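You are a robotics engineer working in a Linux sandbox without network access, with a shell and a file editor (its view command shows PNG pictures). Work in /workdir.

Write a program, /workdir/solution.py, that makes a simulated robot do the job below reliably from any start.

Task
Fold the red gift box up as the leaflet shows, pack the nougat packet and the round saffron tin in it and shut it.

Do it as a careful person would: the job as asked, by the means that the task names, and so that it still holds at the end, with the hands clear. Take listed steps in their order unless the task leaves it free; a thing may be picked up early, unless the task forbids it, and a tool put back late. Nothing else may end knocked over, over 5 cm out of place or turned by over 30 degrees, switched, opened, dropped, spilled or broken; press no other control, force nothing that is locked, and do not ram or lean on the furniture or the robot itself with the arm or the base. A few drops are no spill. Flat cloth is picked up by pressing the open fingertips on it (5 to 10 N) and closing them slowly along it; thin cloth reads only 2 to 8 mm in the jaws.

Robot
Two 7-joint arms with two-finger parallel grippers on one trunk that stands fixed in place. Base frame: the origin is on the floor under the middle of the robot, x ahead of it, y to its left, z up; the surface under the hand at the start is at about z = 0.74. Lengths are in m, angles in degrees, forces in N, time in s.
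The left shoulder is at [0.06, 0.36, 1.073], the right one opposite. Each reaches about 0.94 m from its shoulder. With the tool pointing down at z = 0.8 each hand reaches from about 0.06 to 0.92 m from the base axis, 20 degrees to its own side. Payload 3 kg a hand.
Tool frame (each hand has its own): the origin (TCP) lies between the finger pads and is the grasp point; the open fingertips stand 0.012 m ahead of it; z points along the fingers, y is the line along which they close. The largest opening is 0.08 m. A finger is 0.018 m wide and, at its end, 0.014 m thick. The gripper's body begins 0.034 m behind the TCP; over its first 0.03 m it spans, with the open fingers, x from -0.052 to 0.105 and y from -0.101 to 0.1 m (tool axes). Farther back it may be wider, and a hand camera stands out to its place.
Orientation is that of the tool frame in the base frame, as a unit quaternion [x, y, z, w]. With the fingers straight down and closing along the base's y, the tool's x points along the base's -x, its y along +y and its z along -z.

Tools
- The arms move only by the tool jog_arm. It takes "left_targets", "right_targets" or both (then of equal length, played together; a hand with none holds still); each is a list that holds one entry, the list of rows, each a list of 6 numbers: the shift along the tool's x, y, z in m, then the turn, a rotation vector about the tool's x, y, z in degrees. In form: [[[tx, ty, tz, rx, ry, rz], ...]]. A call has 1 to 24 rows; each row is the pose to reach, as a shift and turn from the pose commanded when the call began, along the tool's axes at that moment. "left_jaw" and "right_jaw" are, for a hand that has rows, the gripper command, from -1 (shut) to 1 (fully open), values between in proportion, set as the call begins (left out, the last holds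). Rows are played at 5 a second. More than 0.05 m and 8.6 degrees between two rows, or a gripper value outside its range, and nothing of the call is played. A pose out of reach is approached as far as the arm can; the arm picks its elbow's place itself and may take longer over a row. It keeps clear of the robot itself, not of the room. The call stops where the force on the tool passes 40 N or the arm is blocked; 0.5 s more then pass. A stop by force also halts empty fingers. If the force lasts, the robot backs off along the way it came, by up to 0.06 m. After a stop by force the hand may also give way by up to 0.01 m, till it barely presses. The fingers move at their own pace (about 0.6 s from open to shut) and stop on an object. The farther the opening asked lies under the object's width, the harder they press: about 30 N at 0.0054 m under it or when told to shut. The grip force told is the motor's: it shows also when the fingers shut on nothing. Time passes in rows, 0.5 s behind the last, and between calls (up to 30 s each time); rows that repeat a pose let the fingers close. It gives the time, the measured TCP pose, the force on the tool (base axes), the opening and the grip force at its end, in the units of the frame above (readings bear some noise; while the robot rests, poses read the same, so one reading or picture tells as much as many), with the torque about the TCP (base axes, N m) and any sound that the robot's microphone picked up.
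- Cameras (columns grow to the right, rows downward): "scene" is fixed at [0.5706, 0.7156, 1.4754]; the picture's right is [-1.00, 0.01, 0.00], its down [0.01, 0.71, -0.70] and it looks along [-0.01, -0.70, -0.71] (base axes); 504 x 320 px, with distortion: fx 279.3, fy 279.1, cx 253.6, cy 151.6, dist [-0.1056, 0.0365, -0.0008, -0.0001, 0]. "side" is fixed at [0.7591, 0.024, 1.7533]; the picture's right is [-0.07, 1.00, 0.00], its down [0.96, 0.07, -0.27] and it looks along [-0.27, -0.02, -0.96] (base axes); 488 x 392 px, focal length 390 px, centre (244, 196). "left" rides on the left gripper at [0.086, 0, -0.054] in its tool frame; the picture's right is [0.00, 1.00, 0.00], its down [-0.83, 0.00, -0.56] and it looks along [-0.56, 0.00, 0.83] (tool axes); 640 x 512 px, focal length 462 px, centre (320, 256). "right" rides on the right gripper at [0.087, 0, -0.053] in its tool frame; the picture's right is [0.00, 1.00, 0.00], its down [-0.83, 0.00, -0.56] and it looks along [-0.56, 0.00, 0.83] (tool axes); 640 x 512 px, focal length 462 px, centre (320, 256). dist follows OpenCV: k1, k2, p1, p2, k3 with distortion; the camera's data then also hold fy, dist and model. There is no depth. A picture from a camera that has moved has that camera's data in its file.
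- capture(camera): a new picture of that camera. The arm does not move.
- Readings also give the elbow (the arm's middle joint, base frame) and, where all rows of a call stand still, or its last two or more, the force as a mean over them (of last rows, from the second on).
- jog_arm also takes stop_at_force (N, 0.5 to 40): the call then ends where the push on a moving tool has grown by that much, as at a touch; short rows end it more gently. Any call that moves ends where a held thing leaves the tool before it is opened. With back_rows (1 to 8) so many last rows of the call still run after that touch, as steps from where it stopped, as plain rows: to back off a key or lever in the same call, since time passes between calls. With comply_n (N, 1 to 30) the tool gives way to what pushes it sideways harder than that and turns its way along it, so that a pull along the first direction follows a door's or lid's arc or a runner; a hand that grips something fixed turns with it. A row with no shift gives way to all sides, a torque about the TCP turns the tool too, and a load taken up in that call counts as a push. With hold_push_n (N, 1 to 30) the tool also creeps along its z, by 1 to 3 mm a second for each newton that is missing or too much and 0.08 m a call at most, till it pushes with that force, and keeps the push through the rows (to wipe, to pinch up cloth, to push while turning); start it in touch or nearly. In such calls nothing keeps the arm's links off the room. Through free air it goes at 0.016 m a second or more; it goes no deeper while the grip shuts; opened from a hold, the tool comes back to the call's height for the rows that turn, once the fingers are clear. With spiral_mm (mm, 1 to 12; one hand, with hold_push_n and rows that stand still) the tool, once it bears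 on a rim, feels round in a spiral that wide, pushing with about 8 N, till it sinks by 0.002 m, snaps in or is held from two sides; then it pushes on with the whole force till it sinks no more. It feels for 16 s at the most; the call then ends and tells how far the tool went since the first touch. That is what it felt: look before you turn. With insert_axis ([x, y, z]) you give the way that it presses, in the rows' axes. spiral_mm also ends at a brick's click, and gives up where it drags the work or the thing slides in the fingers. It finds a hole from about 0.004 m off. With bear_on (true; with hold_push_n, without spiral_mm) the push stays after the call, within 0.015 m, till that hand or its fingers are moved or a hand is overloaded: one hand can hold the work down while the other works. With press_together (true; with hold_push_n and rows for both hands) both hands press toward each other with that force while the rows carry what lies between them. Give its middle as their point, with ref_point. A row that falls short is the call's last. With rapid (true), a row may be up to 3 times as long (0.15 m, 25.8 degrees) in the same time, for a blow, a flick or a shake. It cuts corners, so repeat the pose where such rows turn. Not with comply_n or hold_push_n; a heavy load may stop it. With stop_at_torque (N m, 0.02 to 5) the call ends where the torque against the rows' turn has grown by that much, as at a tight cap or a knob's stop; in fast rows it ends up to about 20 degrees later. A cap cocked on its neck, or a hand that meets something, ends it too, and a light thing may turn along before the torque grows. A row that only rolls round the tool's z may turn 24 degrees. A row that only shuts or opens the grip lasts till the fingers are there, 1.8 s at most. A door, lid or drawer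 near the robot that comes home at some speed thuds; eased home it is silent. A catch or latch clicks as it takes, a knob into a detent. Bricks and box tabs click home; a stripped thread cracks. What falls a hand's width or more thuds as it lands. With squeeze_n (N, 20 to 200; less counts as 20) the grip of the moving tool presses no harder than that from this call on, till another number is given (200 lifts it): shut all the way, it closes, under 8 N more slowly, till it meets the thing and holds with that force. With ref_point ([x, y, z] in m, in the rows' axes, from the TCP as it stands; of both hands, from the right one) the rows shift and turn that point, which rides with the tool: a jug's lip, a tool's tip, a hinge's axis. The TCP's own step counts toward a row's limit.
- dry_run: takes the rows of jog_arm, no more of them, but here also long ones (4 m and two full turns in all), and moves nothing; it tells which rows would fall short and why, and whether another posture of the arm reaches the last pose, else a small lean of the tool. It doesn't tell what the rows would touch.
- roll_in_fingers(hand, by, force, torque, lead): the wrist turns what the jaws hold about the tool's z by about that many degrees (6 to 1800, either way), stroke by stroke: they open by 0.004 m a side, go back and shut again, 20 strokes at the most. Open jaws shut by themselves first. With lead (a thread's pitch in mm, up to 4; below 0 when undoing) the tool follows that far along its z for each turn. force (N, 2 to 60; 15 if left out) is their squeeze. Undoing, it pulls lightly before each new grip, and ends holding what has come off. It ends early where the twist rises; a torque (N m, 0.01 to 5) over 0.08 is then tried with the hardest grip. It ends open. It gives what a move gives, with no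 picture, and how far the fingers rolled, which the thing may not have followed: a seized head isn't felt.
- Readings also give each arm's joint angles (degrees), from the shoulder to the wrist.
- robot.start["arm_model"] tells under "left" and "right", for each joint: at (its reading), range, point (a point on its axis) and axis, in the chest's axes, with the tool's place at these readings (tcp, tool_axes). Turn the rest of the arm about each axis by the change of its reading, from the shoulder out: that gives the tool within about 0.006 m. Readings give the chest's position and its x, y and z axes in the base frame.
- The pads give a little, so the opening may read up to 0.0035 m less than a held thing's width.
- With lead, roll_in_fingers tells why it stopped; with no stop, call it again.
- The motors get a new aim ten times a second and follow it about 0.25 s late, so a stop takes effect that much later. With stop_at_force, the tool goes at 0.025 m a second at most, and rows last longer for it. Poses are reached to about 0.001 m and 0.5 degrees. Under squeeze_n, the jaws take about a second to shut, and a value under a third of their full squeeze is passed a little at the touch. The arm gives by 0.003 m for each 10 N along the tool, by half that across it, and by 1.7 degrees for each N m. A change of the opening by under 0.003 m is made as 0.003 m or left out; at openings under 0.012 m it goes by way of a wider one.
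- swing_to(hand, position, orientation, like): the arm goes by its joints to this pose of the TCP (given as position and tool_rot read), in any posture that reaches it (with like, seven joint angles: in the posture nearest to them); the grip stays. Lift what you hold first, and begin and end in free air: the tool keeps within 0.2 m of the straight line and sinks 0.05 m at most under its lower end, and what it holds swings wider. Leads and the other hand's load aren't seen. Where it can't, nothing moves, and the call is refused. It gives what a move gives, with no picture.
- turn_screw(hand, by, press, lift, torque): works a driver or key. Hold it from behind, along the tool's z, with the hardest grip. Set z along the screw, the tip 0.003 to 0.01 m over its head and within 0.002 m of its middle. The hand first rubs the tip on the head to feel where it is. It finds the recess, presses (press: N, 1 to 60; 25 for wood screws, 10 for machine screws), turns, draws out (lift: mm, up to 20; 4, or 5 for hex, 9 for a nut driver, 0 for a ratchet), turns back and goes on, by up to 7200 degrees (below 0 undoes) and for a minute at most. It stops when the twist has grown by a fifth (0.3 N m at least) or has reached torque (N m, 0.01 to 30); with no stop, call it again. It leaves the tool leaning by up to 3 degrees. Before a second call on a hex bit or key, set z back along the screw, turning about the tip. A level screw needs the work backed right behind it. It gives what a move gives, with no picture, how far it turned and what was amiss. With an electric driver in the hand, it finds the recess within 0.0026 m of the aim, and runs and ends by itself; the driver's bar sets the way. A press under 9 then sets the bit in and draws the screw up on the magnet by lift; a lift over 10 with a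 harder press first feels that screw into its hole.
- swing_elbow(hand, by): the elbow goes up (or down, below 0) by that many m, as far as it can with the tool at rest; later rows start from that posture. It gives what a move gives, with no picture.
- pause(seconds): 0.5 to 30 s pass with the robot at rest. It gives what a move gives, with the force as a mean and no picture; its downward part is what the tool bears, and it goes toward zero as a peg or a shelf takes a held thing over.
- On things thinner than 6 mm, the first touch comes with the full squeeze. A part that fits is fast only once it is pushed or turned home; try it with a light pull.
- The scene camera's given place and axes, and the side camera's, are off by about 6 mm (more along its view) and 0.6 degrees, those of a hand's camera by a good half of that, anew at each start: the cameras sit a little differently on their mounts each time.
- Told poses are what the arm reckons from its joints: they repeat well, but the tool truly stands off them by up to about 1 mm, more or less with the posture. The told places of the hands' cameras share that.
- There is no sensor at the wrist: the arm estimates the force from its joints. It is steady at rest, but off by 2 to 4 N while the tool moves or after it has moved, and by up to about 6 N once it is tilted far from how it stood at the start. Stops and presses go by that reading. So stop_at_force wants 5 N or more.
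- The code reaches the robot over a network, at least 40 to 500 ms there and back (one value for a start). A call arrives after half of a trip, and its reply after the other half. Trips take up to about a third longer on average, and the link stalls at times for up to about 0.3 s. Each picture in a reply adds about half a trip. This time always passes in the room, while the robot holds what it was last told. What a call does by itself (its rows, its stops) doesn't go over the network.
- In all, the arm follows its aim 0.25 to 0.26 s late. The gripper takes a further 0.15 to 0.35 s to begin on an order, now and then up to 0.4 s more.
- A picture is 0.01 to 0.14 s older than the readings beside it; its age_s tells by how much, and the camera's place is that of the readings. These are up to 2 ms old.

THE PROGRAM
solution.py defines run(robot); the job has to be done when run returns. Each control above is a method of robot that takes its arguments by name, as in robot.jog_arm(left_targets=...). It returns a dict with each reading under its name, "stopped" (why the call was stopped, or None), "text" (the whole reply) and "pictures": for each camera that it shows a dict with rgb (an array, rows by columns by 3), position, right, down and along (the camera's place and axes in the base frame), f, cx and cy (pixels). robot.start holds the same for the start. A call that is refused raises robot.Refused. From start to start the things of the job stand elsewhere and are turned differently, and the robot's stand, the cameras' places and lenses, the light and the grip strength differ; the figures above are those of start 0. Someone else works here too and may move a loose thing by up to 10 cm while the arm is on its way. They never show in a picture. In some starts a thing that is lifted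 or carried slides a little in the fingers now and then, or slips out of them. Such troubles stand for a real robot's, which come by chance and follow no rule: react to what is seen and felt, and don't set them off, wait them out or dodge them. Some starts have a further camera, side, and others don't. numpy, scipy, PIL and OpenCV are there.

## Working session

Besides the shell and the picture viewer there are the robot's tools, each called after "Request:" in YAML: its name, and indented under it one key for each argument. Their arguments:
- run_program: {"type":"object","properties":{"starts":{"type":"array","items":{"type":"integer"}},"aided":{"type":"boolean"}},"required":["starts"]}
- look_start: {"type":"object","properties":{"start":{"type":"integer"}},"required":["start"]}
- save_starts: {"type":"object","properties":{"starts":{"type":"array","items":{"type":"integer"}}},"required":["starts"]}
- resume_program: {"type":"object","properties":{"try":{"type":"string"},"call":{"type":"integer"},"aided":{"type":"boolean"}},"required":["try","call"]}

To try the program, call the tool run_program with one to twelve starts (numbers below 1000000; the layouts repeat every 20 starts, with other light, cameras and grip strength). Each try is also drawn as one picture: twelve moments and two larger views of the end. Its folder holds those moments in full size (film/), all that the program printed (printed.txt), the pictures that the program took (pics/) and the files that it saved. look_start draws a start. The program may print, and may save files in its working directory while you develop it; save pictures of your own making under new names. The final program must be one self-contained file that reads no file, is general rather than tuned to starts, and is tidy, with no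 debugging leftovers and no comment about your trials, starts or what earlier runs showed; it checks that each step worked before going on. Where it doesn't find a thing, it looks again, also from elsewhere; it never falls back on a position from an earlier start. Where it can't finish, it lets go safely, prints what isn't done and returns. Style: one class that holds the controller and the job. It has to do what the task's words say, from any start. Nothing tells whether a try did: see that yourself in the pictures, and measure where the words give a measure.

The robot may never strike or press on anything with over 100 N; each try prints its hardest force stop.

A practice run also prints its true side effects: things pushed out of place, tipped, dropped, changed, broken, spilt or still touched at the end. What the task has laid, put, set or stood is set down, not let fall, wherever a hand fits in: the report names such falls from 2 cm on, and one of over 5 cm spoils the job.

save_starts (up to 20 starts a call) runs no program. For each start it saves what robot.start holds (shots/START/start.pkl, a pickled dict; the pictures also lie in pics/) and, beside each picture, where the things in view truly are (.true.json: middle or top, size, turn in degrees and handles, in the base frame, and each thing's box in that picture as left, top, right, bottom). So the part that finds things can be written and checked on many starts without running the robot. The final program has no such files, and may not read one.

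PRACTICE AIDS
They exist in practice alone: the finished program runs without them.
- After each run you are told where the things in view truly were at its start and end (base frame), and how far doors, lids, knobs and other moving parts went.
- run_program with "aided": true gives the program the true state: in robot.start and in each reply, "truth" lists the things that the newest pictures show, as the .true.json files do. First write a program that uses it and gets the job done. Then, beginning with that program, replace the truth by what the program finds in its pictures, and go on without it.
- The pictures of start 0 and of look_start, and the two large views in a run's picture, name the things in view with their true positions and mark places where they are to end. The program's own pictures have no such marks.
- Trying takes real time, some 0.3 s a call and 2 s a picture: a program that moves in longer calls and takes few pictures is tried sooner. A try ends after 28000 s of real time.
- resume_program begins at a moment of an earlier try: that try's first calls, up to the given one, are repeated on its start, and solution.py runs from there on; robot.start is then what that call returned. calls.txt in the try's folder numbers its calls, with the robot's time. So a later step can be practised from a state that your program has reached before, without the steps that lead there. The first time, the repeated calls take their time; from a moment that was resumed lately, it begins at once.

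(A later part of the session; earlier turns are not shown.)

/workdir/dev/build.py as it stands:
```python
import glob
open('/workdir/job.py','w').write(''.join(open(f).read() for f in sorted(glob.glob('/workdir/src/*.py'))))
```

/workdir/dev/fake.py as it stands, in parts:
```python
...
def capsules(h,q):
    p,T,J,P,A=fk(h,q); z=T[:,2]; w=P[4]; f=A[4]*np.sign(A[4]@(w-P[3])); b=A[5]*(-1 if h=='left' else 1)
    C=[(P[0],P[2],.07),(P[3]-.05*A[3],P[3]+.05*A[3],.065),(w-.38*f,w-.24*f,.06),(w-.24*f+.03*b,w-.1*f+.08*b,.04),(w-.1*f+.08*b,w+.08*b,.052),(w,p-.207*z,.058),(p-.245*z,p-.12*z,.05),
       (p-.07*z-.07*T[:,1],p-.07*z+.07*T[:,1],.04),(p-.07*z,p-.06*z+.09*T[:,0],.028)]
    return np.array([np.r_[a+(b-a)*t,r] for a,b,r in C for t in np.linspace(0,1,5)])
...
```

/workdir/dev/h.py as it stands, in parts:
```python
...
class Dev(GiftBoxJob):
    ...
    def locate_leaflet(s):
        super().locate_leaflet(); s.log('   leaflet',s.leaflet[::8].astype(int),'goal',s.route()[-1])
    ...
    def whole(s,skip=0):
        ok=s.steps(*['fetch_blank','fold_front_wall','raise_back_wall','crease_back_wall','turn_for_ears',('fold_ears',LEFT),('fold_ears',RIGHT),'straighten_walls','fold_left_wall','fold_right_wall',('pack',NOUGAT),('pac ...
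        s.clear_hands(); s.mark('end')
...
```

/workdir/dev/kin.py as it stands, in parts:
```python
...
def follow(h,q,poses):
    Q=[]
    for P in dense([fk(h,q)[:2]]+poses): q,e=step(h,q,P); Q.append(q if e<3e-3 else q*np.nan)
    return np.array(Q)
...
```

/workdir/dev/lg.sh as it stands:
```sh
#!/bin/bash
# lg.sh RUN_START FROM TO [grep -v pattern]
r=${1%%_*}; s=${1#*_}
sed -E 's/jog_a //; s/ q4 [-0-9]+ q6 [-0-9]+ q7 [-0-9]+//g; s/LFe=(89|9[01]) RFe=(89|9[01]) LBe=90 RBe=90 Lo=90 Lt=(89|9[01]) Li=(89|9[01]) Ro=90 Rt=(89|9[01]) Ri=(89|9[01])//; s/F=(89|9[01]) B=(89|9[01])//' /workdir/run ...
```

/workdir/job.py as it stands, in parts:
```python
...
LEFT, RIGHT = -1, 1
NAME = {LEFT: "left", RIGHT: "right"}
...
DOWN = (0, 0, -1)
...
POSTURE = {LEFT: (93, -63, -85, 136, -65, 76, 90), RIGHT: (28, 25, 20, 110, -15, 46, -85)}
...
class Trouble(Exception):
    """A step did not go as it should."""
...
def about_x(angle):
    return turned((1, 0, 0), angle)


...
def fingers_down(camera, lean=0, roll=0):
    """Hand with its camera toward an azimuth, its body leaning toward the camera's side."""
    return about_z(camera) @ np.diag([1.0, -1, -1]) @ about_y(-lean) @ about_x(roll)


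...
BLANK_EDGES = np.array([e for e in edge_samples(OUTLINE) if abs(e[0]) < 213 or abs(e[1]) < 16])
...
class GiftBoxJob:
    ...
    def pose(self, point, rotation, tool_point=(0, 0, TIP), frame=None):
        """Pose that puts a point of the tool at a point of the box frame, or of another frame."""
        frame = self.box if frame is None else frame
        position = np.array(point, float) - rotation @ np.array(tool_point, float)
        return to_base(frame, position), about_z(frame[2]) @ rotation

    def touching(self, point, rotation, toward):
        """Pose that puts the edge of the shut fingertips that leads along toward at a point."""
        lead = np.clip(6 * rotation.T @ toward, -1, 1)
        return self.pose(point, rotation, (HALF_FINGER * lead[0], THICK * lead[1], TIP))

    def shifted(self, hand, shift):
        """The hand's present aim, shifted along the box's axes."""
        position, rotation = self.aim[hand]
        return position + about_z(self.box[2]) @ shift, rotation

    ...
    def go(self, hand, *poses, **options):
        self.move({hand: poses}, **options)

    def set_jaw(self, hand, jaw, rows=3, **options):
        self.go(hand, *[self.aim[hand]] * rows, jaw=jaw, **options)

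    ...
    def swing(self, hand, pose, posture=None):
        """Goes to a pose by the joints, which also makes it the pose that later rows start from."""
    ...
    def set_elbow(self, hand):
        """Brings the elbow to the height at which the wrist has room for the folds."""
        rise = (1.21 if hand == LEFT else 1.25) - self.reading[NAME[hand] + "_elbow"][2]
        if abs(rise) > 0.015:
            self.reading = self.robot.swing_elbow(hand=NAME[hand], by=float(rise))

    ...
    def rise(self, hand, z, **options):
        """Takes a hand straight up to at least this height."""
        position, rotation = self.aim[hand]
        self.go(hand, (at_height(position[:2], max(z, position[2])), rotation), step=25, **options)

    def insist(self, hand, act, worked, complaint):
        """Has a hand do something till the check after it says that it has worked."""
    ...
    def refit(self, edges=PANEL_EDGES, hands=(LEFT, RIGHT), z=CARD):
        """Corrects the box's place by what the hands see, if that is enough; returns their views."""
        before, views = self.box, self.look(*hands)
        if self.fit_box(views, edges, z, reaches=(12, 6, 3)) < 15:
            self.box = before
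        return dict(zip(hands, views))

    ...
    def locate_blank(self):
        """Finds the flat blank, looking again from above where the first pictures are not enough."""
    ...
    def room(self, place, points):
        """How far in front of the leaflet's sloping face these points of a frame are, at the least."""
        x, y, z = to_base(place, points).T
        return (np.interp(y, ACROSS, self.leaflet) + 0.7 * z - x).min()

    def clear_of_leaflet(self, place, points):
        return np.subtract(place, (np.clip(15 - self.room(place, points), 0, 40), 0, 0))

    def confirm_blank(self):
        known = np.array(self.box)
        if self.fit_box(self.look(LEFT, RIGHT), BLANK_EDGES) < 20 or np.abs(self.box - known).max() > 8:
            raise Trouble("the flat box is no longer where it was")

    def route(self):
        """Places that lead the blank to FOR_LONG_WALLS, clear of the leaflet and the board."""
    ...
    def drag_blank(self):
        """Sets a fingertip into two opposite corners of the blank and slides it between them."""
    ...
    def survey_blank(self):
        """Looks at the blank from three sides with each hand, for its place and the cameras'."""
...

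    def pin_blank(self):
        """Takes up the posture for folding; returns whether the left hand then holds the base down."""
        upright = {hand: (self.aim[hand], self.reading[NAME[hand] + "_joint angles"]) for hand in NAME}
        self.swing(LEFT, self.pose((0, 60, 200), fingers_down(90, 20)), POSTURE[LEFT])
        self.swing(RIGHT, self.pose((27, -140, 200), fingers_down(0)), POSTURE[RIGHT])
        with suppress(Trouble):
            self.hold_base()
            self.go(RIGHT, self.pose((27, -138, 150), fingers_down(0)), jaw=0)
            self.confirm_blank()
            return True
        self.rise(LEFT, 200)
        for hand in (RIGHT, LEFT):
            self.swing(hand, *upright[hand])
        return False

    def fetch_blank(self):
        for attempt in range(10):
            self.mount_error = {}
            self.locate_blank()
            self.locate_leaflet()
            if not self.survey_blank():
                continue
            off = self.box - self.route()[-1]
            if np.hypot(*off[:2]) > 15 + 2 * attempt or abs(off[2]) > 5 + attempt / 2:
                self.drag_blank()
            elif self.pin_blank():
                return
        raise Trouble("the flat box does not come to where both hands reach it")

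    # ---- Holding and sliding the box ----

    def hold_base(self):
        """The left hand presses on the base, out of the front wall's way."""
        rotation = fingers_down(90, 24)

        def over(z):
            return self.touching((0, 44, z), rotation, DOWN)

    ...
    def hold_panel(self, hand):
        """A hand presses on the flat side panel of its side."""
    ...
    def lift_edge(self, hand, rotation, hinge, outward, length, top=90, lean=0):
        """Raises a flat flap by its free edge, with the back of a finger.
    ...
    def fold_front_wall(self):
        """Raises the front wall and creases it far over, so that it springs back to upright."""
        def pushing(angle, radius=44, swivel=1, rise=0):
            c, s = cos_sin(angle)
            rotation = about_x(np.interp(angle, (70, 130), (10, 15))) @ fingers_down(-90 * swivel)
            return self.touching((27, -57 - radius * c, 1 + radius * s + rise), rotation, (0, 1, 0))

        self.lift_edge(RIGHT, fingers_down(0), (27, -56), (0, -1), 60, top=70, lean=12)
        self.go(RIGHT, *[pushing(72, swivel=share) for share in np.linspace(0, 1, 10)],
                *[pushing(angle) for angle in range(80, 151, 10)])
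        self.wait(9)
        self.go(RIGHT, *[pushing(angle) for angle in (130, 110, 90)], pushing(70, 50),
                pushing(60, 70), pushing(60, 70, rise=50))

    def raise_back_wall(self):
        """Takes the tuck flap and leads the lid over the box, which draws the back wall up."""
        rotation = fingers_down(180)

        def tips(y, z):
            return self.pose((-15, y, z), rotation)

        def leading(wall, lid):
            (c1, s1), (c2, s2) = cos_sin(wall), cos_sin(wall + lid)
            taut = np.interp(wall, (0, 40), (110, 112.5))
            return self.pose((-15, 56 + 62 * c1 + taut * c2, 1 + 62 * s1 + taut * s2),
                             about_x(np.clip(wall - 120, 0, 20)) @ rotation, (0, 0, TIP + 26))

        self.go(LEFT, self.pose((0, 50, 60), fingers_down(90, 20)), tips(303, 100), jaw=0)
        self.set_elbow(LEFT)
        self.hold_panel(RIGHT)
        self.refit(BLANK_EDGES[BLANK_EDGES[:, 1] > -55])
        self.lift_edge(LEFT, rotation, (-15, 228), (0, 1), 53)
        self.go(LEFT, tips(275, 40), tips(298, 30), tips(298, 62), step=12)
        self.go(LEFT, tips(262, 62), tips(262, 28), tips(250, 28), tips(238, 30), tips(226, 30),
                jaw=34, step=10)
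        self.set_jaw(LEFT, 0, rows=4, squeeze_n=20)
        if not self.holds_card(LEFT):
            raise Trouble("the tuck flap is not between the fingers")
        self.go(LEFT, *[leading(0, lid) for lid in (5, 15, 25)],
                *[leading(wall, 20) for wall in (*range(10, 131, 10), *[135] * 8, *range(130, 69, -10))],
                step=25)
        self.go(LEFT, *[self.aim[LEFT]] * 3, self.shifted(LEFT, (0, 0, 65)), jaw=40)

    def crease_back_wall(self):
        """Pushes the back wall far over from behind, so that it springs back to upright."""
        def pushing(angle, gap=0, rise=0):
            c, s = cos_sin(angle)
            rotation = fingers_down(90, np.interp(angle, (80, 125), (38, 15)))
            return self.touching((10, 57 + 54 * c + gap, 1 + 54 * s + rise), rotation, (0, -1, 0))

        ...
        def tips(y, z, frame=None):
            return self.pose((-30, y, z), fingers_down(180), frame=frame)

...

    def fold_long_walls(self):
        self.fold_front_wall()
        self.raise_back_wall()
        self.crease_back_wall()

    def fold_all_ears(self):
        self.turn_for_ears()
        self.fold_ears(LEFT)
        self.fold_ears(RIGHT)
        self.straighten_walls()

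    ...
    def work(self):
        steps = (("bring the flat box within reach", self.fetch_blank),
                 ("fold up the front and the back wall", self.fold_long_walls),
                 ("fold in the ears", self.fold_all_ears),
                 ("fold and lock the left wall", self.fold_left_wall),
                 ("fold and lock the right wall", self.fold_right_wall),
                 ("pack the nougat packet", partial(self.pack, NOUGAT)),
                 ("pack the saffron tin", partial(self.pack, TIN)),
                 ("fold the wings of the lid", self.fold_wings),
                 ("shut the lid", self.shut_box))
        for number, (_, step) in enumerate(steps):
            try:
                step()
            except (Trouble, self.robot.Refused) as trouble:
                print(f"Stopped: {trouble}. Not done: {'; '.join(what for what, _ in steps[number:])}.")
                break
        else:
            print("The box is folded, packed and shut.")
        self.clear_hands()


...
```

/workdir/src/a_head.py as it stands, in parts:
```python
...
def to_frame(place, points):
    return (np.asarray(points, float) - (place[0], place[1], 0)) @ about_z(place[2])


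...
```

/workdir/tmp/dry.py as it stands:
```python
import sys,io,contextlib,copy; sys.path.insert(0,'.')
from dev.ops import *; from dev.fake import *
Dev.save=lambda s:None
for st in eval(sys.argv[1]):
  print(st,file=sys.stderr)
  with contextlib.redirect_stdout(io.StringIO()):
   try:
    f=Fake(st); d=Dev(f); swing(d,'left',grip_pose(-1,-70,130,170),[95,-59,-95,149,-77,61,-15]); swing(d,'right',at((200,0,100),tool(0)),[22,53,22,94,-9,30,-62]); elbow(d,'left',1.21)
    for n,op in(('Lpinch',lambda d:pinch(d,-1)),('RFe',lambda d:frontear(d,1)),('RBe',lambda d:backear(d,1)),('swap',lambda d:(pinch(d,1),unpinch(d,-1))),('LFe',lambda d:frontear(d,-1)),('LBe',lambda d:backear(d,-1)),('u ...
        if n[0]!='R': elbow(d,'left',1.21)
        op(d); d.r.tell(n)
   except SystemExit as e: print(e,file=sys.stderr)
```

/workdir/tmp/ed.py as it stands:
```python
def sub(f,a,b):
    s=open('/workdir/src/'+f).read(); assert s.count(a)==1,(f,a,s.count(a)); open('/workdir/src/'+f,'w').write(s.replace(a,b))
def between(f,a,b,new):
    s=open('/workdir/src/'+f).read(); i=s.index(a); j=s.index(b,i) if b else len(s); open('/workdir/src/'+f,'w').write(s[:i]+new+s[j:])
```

View /workdir/tmp/o.png

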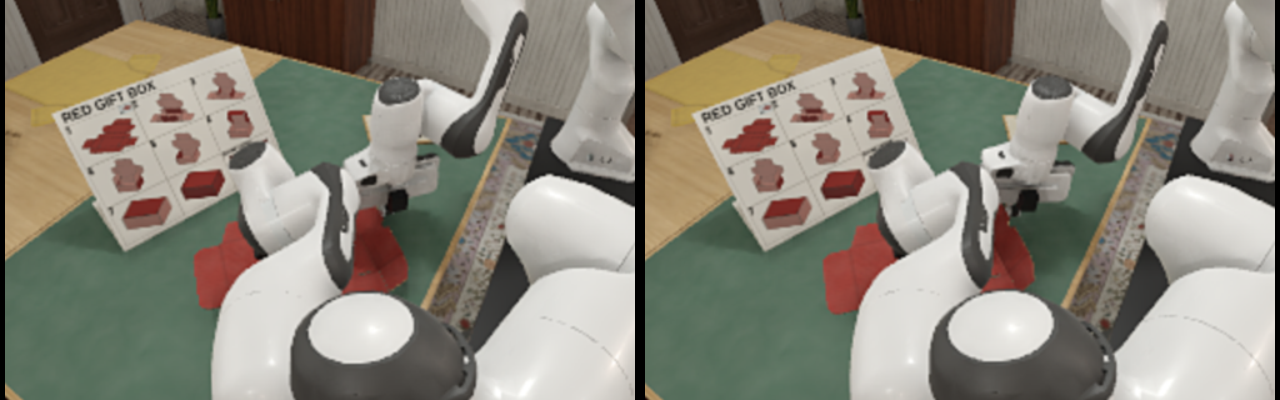

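```bash
cd /workdir; cat > tmp/d3.py <<'E'
import sys; sys.path.insert(0,'/workdir')
from dev.dry import *
N=['upper','elbow','fore1','fore2','fore3','wrist','flange','body','cam']
for box in((460,240,-35),(462,243,-43),(422,246,-42)):
    f=Rec(); j=Dry(f); j.box=box; j.leaflet=ACROSS*0+800; j.pin_blank(); print(box,f.q['left'].round(),fk('left',f.q['left'])[3][3].round(2))
    best={}; jj=f.jog_arm
    def g(**k):
        for r in k['right_targets'][0]:
            p,R=f.c['right']; q=follow('right',f.q['right'],[(p+R@r[:3],R@Rot.from_rotvec(r[3:],degrees=True).as_matrix())])[-1]
            a,b=capsules('left',f.q['left']),capsules('right',q); d=(np.linalg.norm(a[:,None,:3]-b[None,:,:3],axis=2)-a[:,None,3]-b[None,:,3]).reshape(9,5,9,5).min((1,3))*1000
            for i,l in zip(*np.where(d<70)):
                if d[i,l]<best.get((N[i],N[l]),(99,))[0]: best[N[i],N[l]]=(round(d[i,l]),to_frame(box,fk('right',q)[0]*1000-TABLE).round().tolist())
        return jj(**k)
    f.jog_arm=g; j.fold_front_wall(); print(best)
E
python tmp/d3.py; W=140 dev/lg.sh 99_3 84 92 'captu|pause'; W=140 dev/lg.sh 99_14 83 88; grep -h "fold_front_wall:.* r p" runs/09[6789]_start*/log.txt | awk 'NR%3==1' | cut -c1-90 | head -8
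```

```text
(460, 240, -35) [  97. -100. -107.  133.  -85.   78.  -77.] [0.17 0.66 1.  ]
{('flange', 'body'): (32, [27.0, -87.0, 52.0]), ('body', 'body'): (34, [27.0, -87.0, 52.0]), ('cam', 'body'): (48, [27.0, -87.0, 52.0]), ('flange', 'flange'): (56, [27.0, -32.0, 32.0]), ('body', 'cam'): (53, [27.0, -32.0, 32.0]), ('flange', 'cam'): (65, [27.0, -32.0, 32.0]), ('body', 'flange'): (60, [27.0, -32.0, 32.0]), ('cam', 'cam'): (67, [27.0, -32.0, 32.0])}
(462, 243, -43) [ 100. -100. -105.  130.  -84.   82.  -84.] [0.19 0.65 0.99]
{('flange', 'body'): (32, [27.0, -87.0, 52.0]), ('body', 'body'): (34, [27.0, -87.0, 52.0]), ('cam', 'body'): (48, [27.0, -87.0, 52.0]), ('flange', 'flange'): (56, [27.0, -32.0, 32.0]), ('body', 'cam'): (53, [27.0, -32.0, 32.0]), ('flange', 'cam'): (65, [27.0, -32.0, 32.0]), ('body', 'flange'): (60, [27.0, -32.0, 32.0]), ('cam', 'cam'): (67, [27.0, -32.0, 32.0])}
(422, 246, -42) [  93. -100. -108.  137.  -86.   82.  -82.] [0.16 0.66 0.99]
{('body', 'body'): (34, [27.0, -87.0, 52.0]), ('flange', 'body'): (32, [27.0, -87.0, 52.0]), ('cam', 'body'): (48, [27.0, -87.0, 52.0]), ('flange', 'flange'): (56, [27.0, -32.0, 32.0]), ('body', 'cam'): (53, [27.0, -32.0, 32.0]), ('flange', 'cam'): (65, [27.0, -32.0, 32.0]), ('body', 'flange'): (60, [27.0, -32.0, 32.0]), ('cam', 'cam'): (67, [27.0, -32.0, 32.0])}
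#84 lift_edge:733 r p[27 -128 13] F[1 1 1] w0
#85 lift_edge:735 r p[27 -93 59] F[2 -3 2] w0 [+1 +2 +1] F=67
#88 fold_front_wall:750 r p[27 -49 49] F[1 -4 3] w0 [+1 +2 +1] F=115
#89 fold_front_wall:750 r p[27 -33 35] F[1 -6 7] w0 [+1 +2 +1] F=144 LFe=-9 RFe=-9
#91 fold_front_wall:753 r p[27 -106 121] F[0 1 1] w0 [+1 +2 +1] F=86 LFe=-4 RFe=-4
#92 raise_back_wall:769 l p[-15 303 112] F[0 -1 -1] w0 [+1 +3 +1] F=86 LFe=-4 RFe=-4
#83 fold_front_wall:750 r p[30 -87 52] F[1 -2 -1] w0 >> stopped in row 4 (left hand): the force on the tool passed its limit at 40 N (the re
#84 fold_front_wall:750 l p[1 41 16] F[-6 2 26] w60 [-0 +13 -0] F=60 TROUBLE fold_front_wall stopped in row 4 (left hand): the force on the 
#85 clear_hands:1221 l p[1 42 17] F[-1 1 1] w80 [-2 +23 +1 tilt1] F=49
#86 rise:301 l p[-1 39 249] F[-1 3 -2] w80 [-2 +32 +1] F=35
#87 clear_hands:1221 r p[30 -88 52] F[0 -1 1] w30
#88 rise:301 r p[29 -88 251] F[0 -1 0] w30
#93 jog_a fold_front_wall:713 | r p[  27 -138  162] F[1 1 2] w0 q4 120 q6 42 q7 -77
#115 jog_a fold_front_wall:718 | r p[  27 -105  122] F[0 1 0] w0 q4 120 q6 24 q7 4
#160 jog_a fold_front_wall:715 | r p[ 26 -31  35] F[ 0 -2  5] w0 q4 104 q6 16 q7 7
#108 jog_a fold_front_wall:715 | r p[ 27 -49  48] F[ 0 -2  5] w0 q4 108 q6 16 q7 -1
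#147 jog_a fold_front_wall:713 | r p[  26 -138  162] F[-1  0  0] w0 q4 121 q6 41 q7 -83
#186 jog_a fold_front_wall:718 | r p[  28 -105  121] F[ 0  0 -2] w0 q4 122 q6 23 q7 -1
#79 jog_a fold_front_wall:715 | r p[ 27 -33  34] F[-1 -4  6] w0 q4 106 q6 15 q7 -2
#76 jog_a fold_front_wall:715 | r p[ 27 -49  49] F[-1 -1  4] w0 q4 108 q6 17 q7 4
```

```bash
cd /workdir/tmp; cat > e1.py <<'E'
from ed import *
sub('d_fetch.py','''        return np.subtract(place, (np.clip(15 - self.room(place, points), 0, 40), 0, 0))''','''        return place[0] - np.clip(15 - self.room(place, points), 0, 40), place[1], place[2]''')
between('d_fetch.py','    def pin_blank',None,'''    def fetch_blank(self):
        for attempt in range(10):
            self.mount_error = {}
            self.locate_blank()
            self.locate_leaflet()
            if self.survey_blank():
                off = self.box - self.route()[-1]
                if np.hypot(*off[:2]) < 15 + 2 * attempt and abs(off[2]) < 5 + attempt / 2:
                    return
                self.drag_blank()
        raise Trouble("the flat box does not come to where both hands reach it")

    def pin_blank(self):
        """Takes up the posture for folding, with the left hand holding the base down."""
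        self.swing(LEFT, self.pose((0, 60, 200), fingers_down(90, 20)), POSTURE[LEFT])
        self.swing(RIGHT, self.pose((27, -140, 200), fingers_down(0)), POSTURE[RIGHT])
        self.hold_base()
        self.go(RIGHT, self.pose((27, -138, 150), fingers_down(0)), jaw=0)
        self.confirm_blank()

''')
sub('e_hold.py','self.touching((0, 44, z), rotation, DOWN)','self.touching((0, 46, z), rotation, DOWN)')
sub('f_walls.py','''            rotation = about_x(np.interp(angle, (70, 130), (10, 15))) @ fingers_down(-90 * swivel)
''','''            rotation = about_x(15) @ fingers_down(-90 * swivel)
''')
sub('f_walls.py','pushing(72, swivel=share) for share','pushing(68, 49, share) for share')
between('f_walls.py','''        self.go(LEFT, self.pose((0, 50, 60), fingers_down(90, 20))''','''        self.go(LEFT, *[leading(0, lid)''','''        def take_tuck():
            self.go(LEFT, tips(303, 100), jaw=0)
            self.refit(BLANK_EDGES[BLANK_EDGES[:, 1] > -55])
            self.lift_edge(LEFT, rotation, (-15, 228), (0, 1), 53)
            self.go(LEFT, tips(275, 40), tips(298, 30), tips(298, 62), step=12)
            self.go(LEFT, tips(262, 62), tips(262, 28), tips(250, 28), tips(238, 30), tips(226, 30),
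                    jaw=34, step=10)
            self.set_jaw(LEFT, 0, rows=4, squeeze_n=20)

        self.go(LEFT, self.pose((0, 50, 60), fingers_down(90, 20)), tips(303, 100), jaw=0)
        self.set_elbow(LEFT)
        self.hold_panel(RIGHT)
        self.insist(LEFT, take_tuck, partial(self.holds_card, LEFT), "the tuck flap is not between the fingers")
''')
between('j_job.py','    def fold_long_walls','    def fold_all_ears','''    def begin_box(self):
        """Fetches the blank and folds its front wall, starting anew if the blank has shifted."""
        for _ in range(3):
            self.fetch_blank()
            upright = {hand: (self.aim[hand], self.reading[NAME[hand] + "_joint angles"]) for hand in NAME}
            try:
                self.pin_blank()
                self.fold_front_wall()
                return
            except Trouble as trouble:
                print(f"Looking again: {trouble}")
            self.go(RIGHT, self.shifted(RIGHT, (0, -40, 20)), self.shifted(RIGHT, (0, -50, 120)))
            self.rise(LEFT, 200)
            for hand in (RIGHT, LEFT):
                self.swing(hand, *upright[hand])
        raise Trouble("the front wall does not come up")

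    def fold_back_wall(self):
        self.raise_back_wall()
        self.crease_back_wall()

''')
sub('j_job.py','''(("bring the flat box within reach", self.fetch_blank),
                 ("fold up the front and the back wall", self.fold_long_walls),''','''(("fold up the front wall", self.begin_box),
                 ("fold up the back wall", self.fold_back_wall),''')
E
python e1.py; cd ..; python dev/build.py; sed -i "s/\['fetch_blank','fold_front_wall',/['begin_box',/" dev/h.py; python dev/dry.py 2>&1 | head -5; python tmp/d3.py | sed -n 2p | cut -c1-200; grep -n "def whole" -A2 dev/h.py; python -m pyflakes job.py 2>/dev/null; sed -n '/def pin_blank/,/def hold_base/p' job.py | tail -8
```

```text
pin_blank         sig 0.115 mrg  -1 gap  79 low 136 q6  41 q4 121..136 9:121 13:129 11:163 15:169 14:178
fold_front_wall   sig 0.073 mrg  42 gap  39 low 151 q6   9 q4 106..126 14:214 13:240 8:251 9:252 11:265
raise_back_wall   sig 0.074 mrg   1 gap  65 low 146 q6  15 q4  74..156 14:7 9:10 15:20 8:55 17:58
crease_back_wall  sig 0.129 mrg   8 gap  42 low 161 q6  67 q4 109..153 9:44 13:75 15:98 11:119 17:137
turn_for_ears     sig 0.078 mrg  18 gap  76 low 135 q6  20 q4  73..156 14:4 8:47 3:55 13:65 9:81
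{('body', 'body'): (39, [27.0, -114.0, 47.0]), ('flange', 'body'): (41, [27.0, -93.0, 59.0]), ('cam', 'body'): (54, [27.0, -114.0, 47.0]), ('flange', 'flange'): (58, [27.0, -32.0, 32.0]), ('body', 'ca
75:    def whole(s,skip=0):
76-        ok=s.steps(*['begin_box','raise_back_wall','crease_back_wall','turn_for_ears',('fold_ears',LEFT),('fold_ears',RIGHT),'straighten_walls','fold_left_wall','fold_right_wall',('pack',NOUGAT),('pack',TIN),'fold_wings','shut_box'][skip:])
77-        s.clear_hands(); s.mark('end')
        self.swing(RIGHT, self.pose((27, -140, 200), fingers_down(0)), POSTURE[RIGHT])
        self.hold_base()
        self.go(RIGHT, self.pose((27, -138, 150), fingers_down(0)), jaw=0)
        self.confirm_blank()

    # ---- Holding and sliding the box ----

    def hold_base(self):
```

```bash
cd /workdir; ls; wc -l job.py src/*.py; cat solution.py; python dev/build.py; python dev/dry.py 2>&1 | tail -30
```

```text
__pycache__
dev
job.py
pics
runs
shots
solution.py
src
src_092
src_096
src_097
src_098
src_098b
start0
tmp
  1255 job.py
   170 src/a_head.py
   143 src/b_move.py
   146 src/c_see.py
   144 src/d_fetch.py
    76 src/e_hold.py
   202 src/f_walls.py
    71 src/g_sides.py
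   117 src/h_pack.py
   127 src/i_lid.py
    59 src/j_job.py
  2510 total
import sys; sys.path.insert(0,"/workdir")
from dev.h import *
def run(robot):
    Dev(robot).whole()
pin_blank         sig 0.115 mrg  -1 gap  79 low 136 q6  41 q4 121..136 9:121 13:129 11:163 15:169 14:178
fold_front_wall   sig 0.073 mrg  42 gap  39 low 151 q6   9 q4 106..126 14:214 13:240 8:251 9:252 11:265
raise_back_wall   sig 0.074 mrg   1 gap  65 low 146 q6  15 q4  74..156 14:7 9:10 15:20 8:55 17:58
crease_back_wall  sig 0.129 mrg   8 gap  42 low 161 q6  67 q4 109..153 9:44 13:75 15:98 11:119 17:137
turn_for_ears     sig 0.078 mrg  18 gap  76 low 135 q6  20 q4  73..156 14:4 8:47 3:55 13:65 9:81
fold_ears-1       sig 0.093 mrg   3 gap  76 low 117 q6  20 q4 101..156 9:5 15:34 14:39 13:72 17:77
fold_ears1        sig 0.048 mrg  12 gap  76 low 101 q6   6 q4  49..130 14:-9 8:38 13:49 3:49 9:51
straighten_walls  sig 0.039 mrg  16 gap  94 low 199 q6  19 q4  88..158 9:58 13:62 11:94 15:102 8:122
fold_left_wall    sig 0.078 mrg  28 gap -10 low 128 q6  30 q4  89..140 14:39 8:94 3:98 9:100 13:110
fold_right_wall   sig 0.072 mrg  16 gap -10 low 153 q6  31 q4  65..157 14:113 9:134 13:143 11:175 3:175
locate_box        sig 0.117 mrg  51 gap 173 low 263 q6  44 q4 118..123 14:288 3:353 8:368 13:385 5:399
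packedGi          sig 0.094 mrg  47 gap  48 low 263 q6  51 q4  85..114 14:302 9:314 13:318 11:343 8:351
fold_wings        sig 0.059 mrg  16 gap  64 low 137 q6   1 q4  92..153 9:42 14:61 13:68 15:99 3:107
shut_box          sig 0.037 mrg  23 gap  87 low 148 q6  27 q4  48..151 13:168 14:169 9:175 11:193 8:195
```

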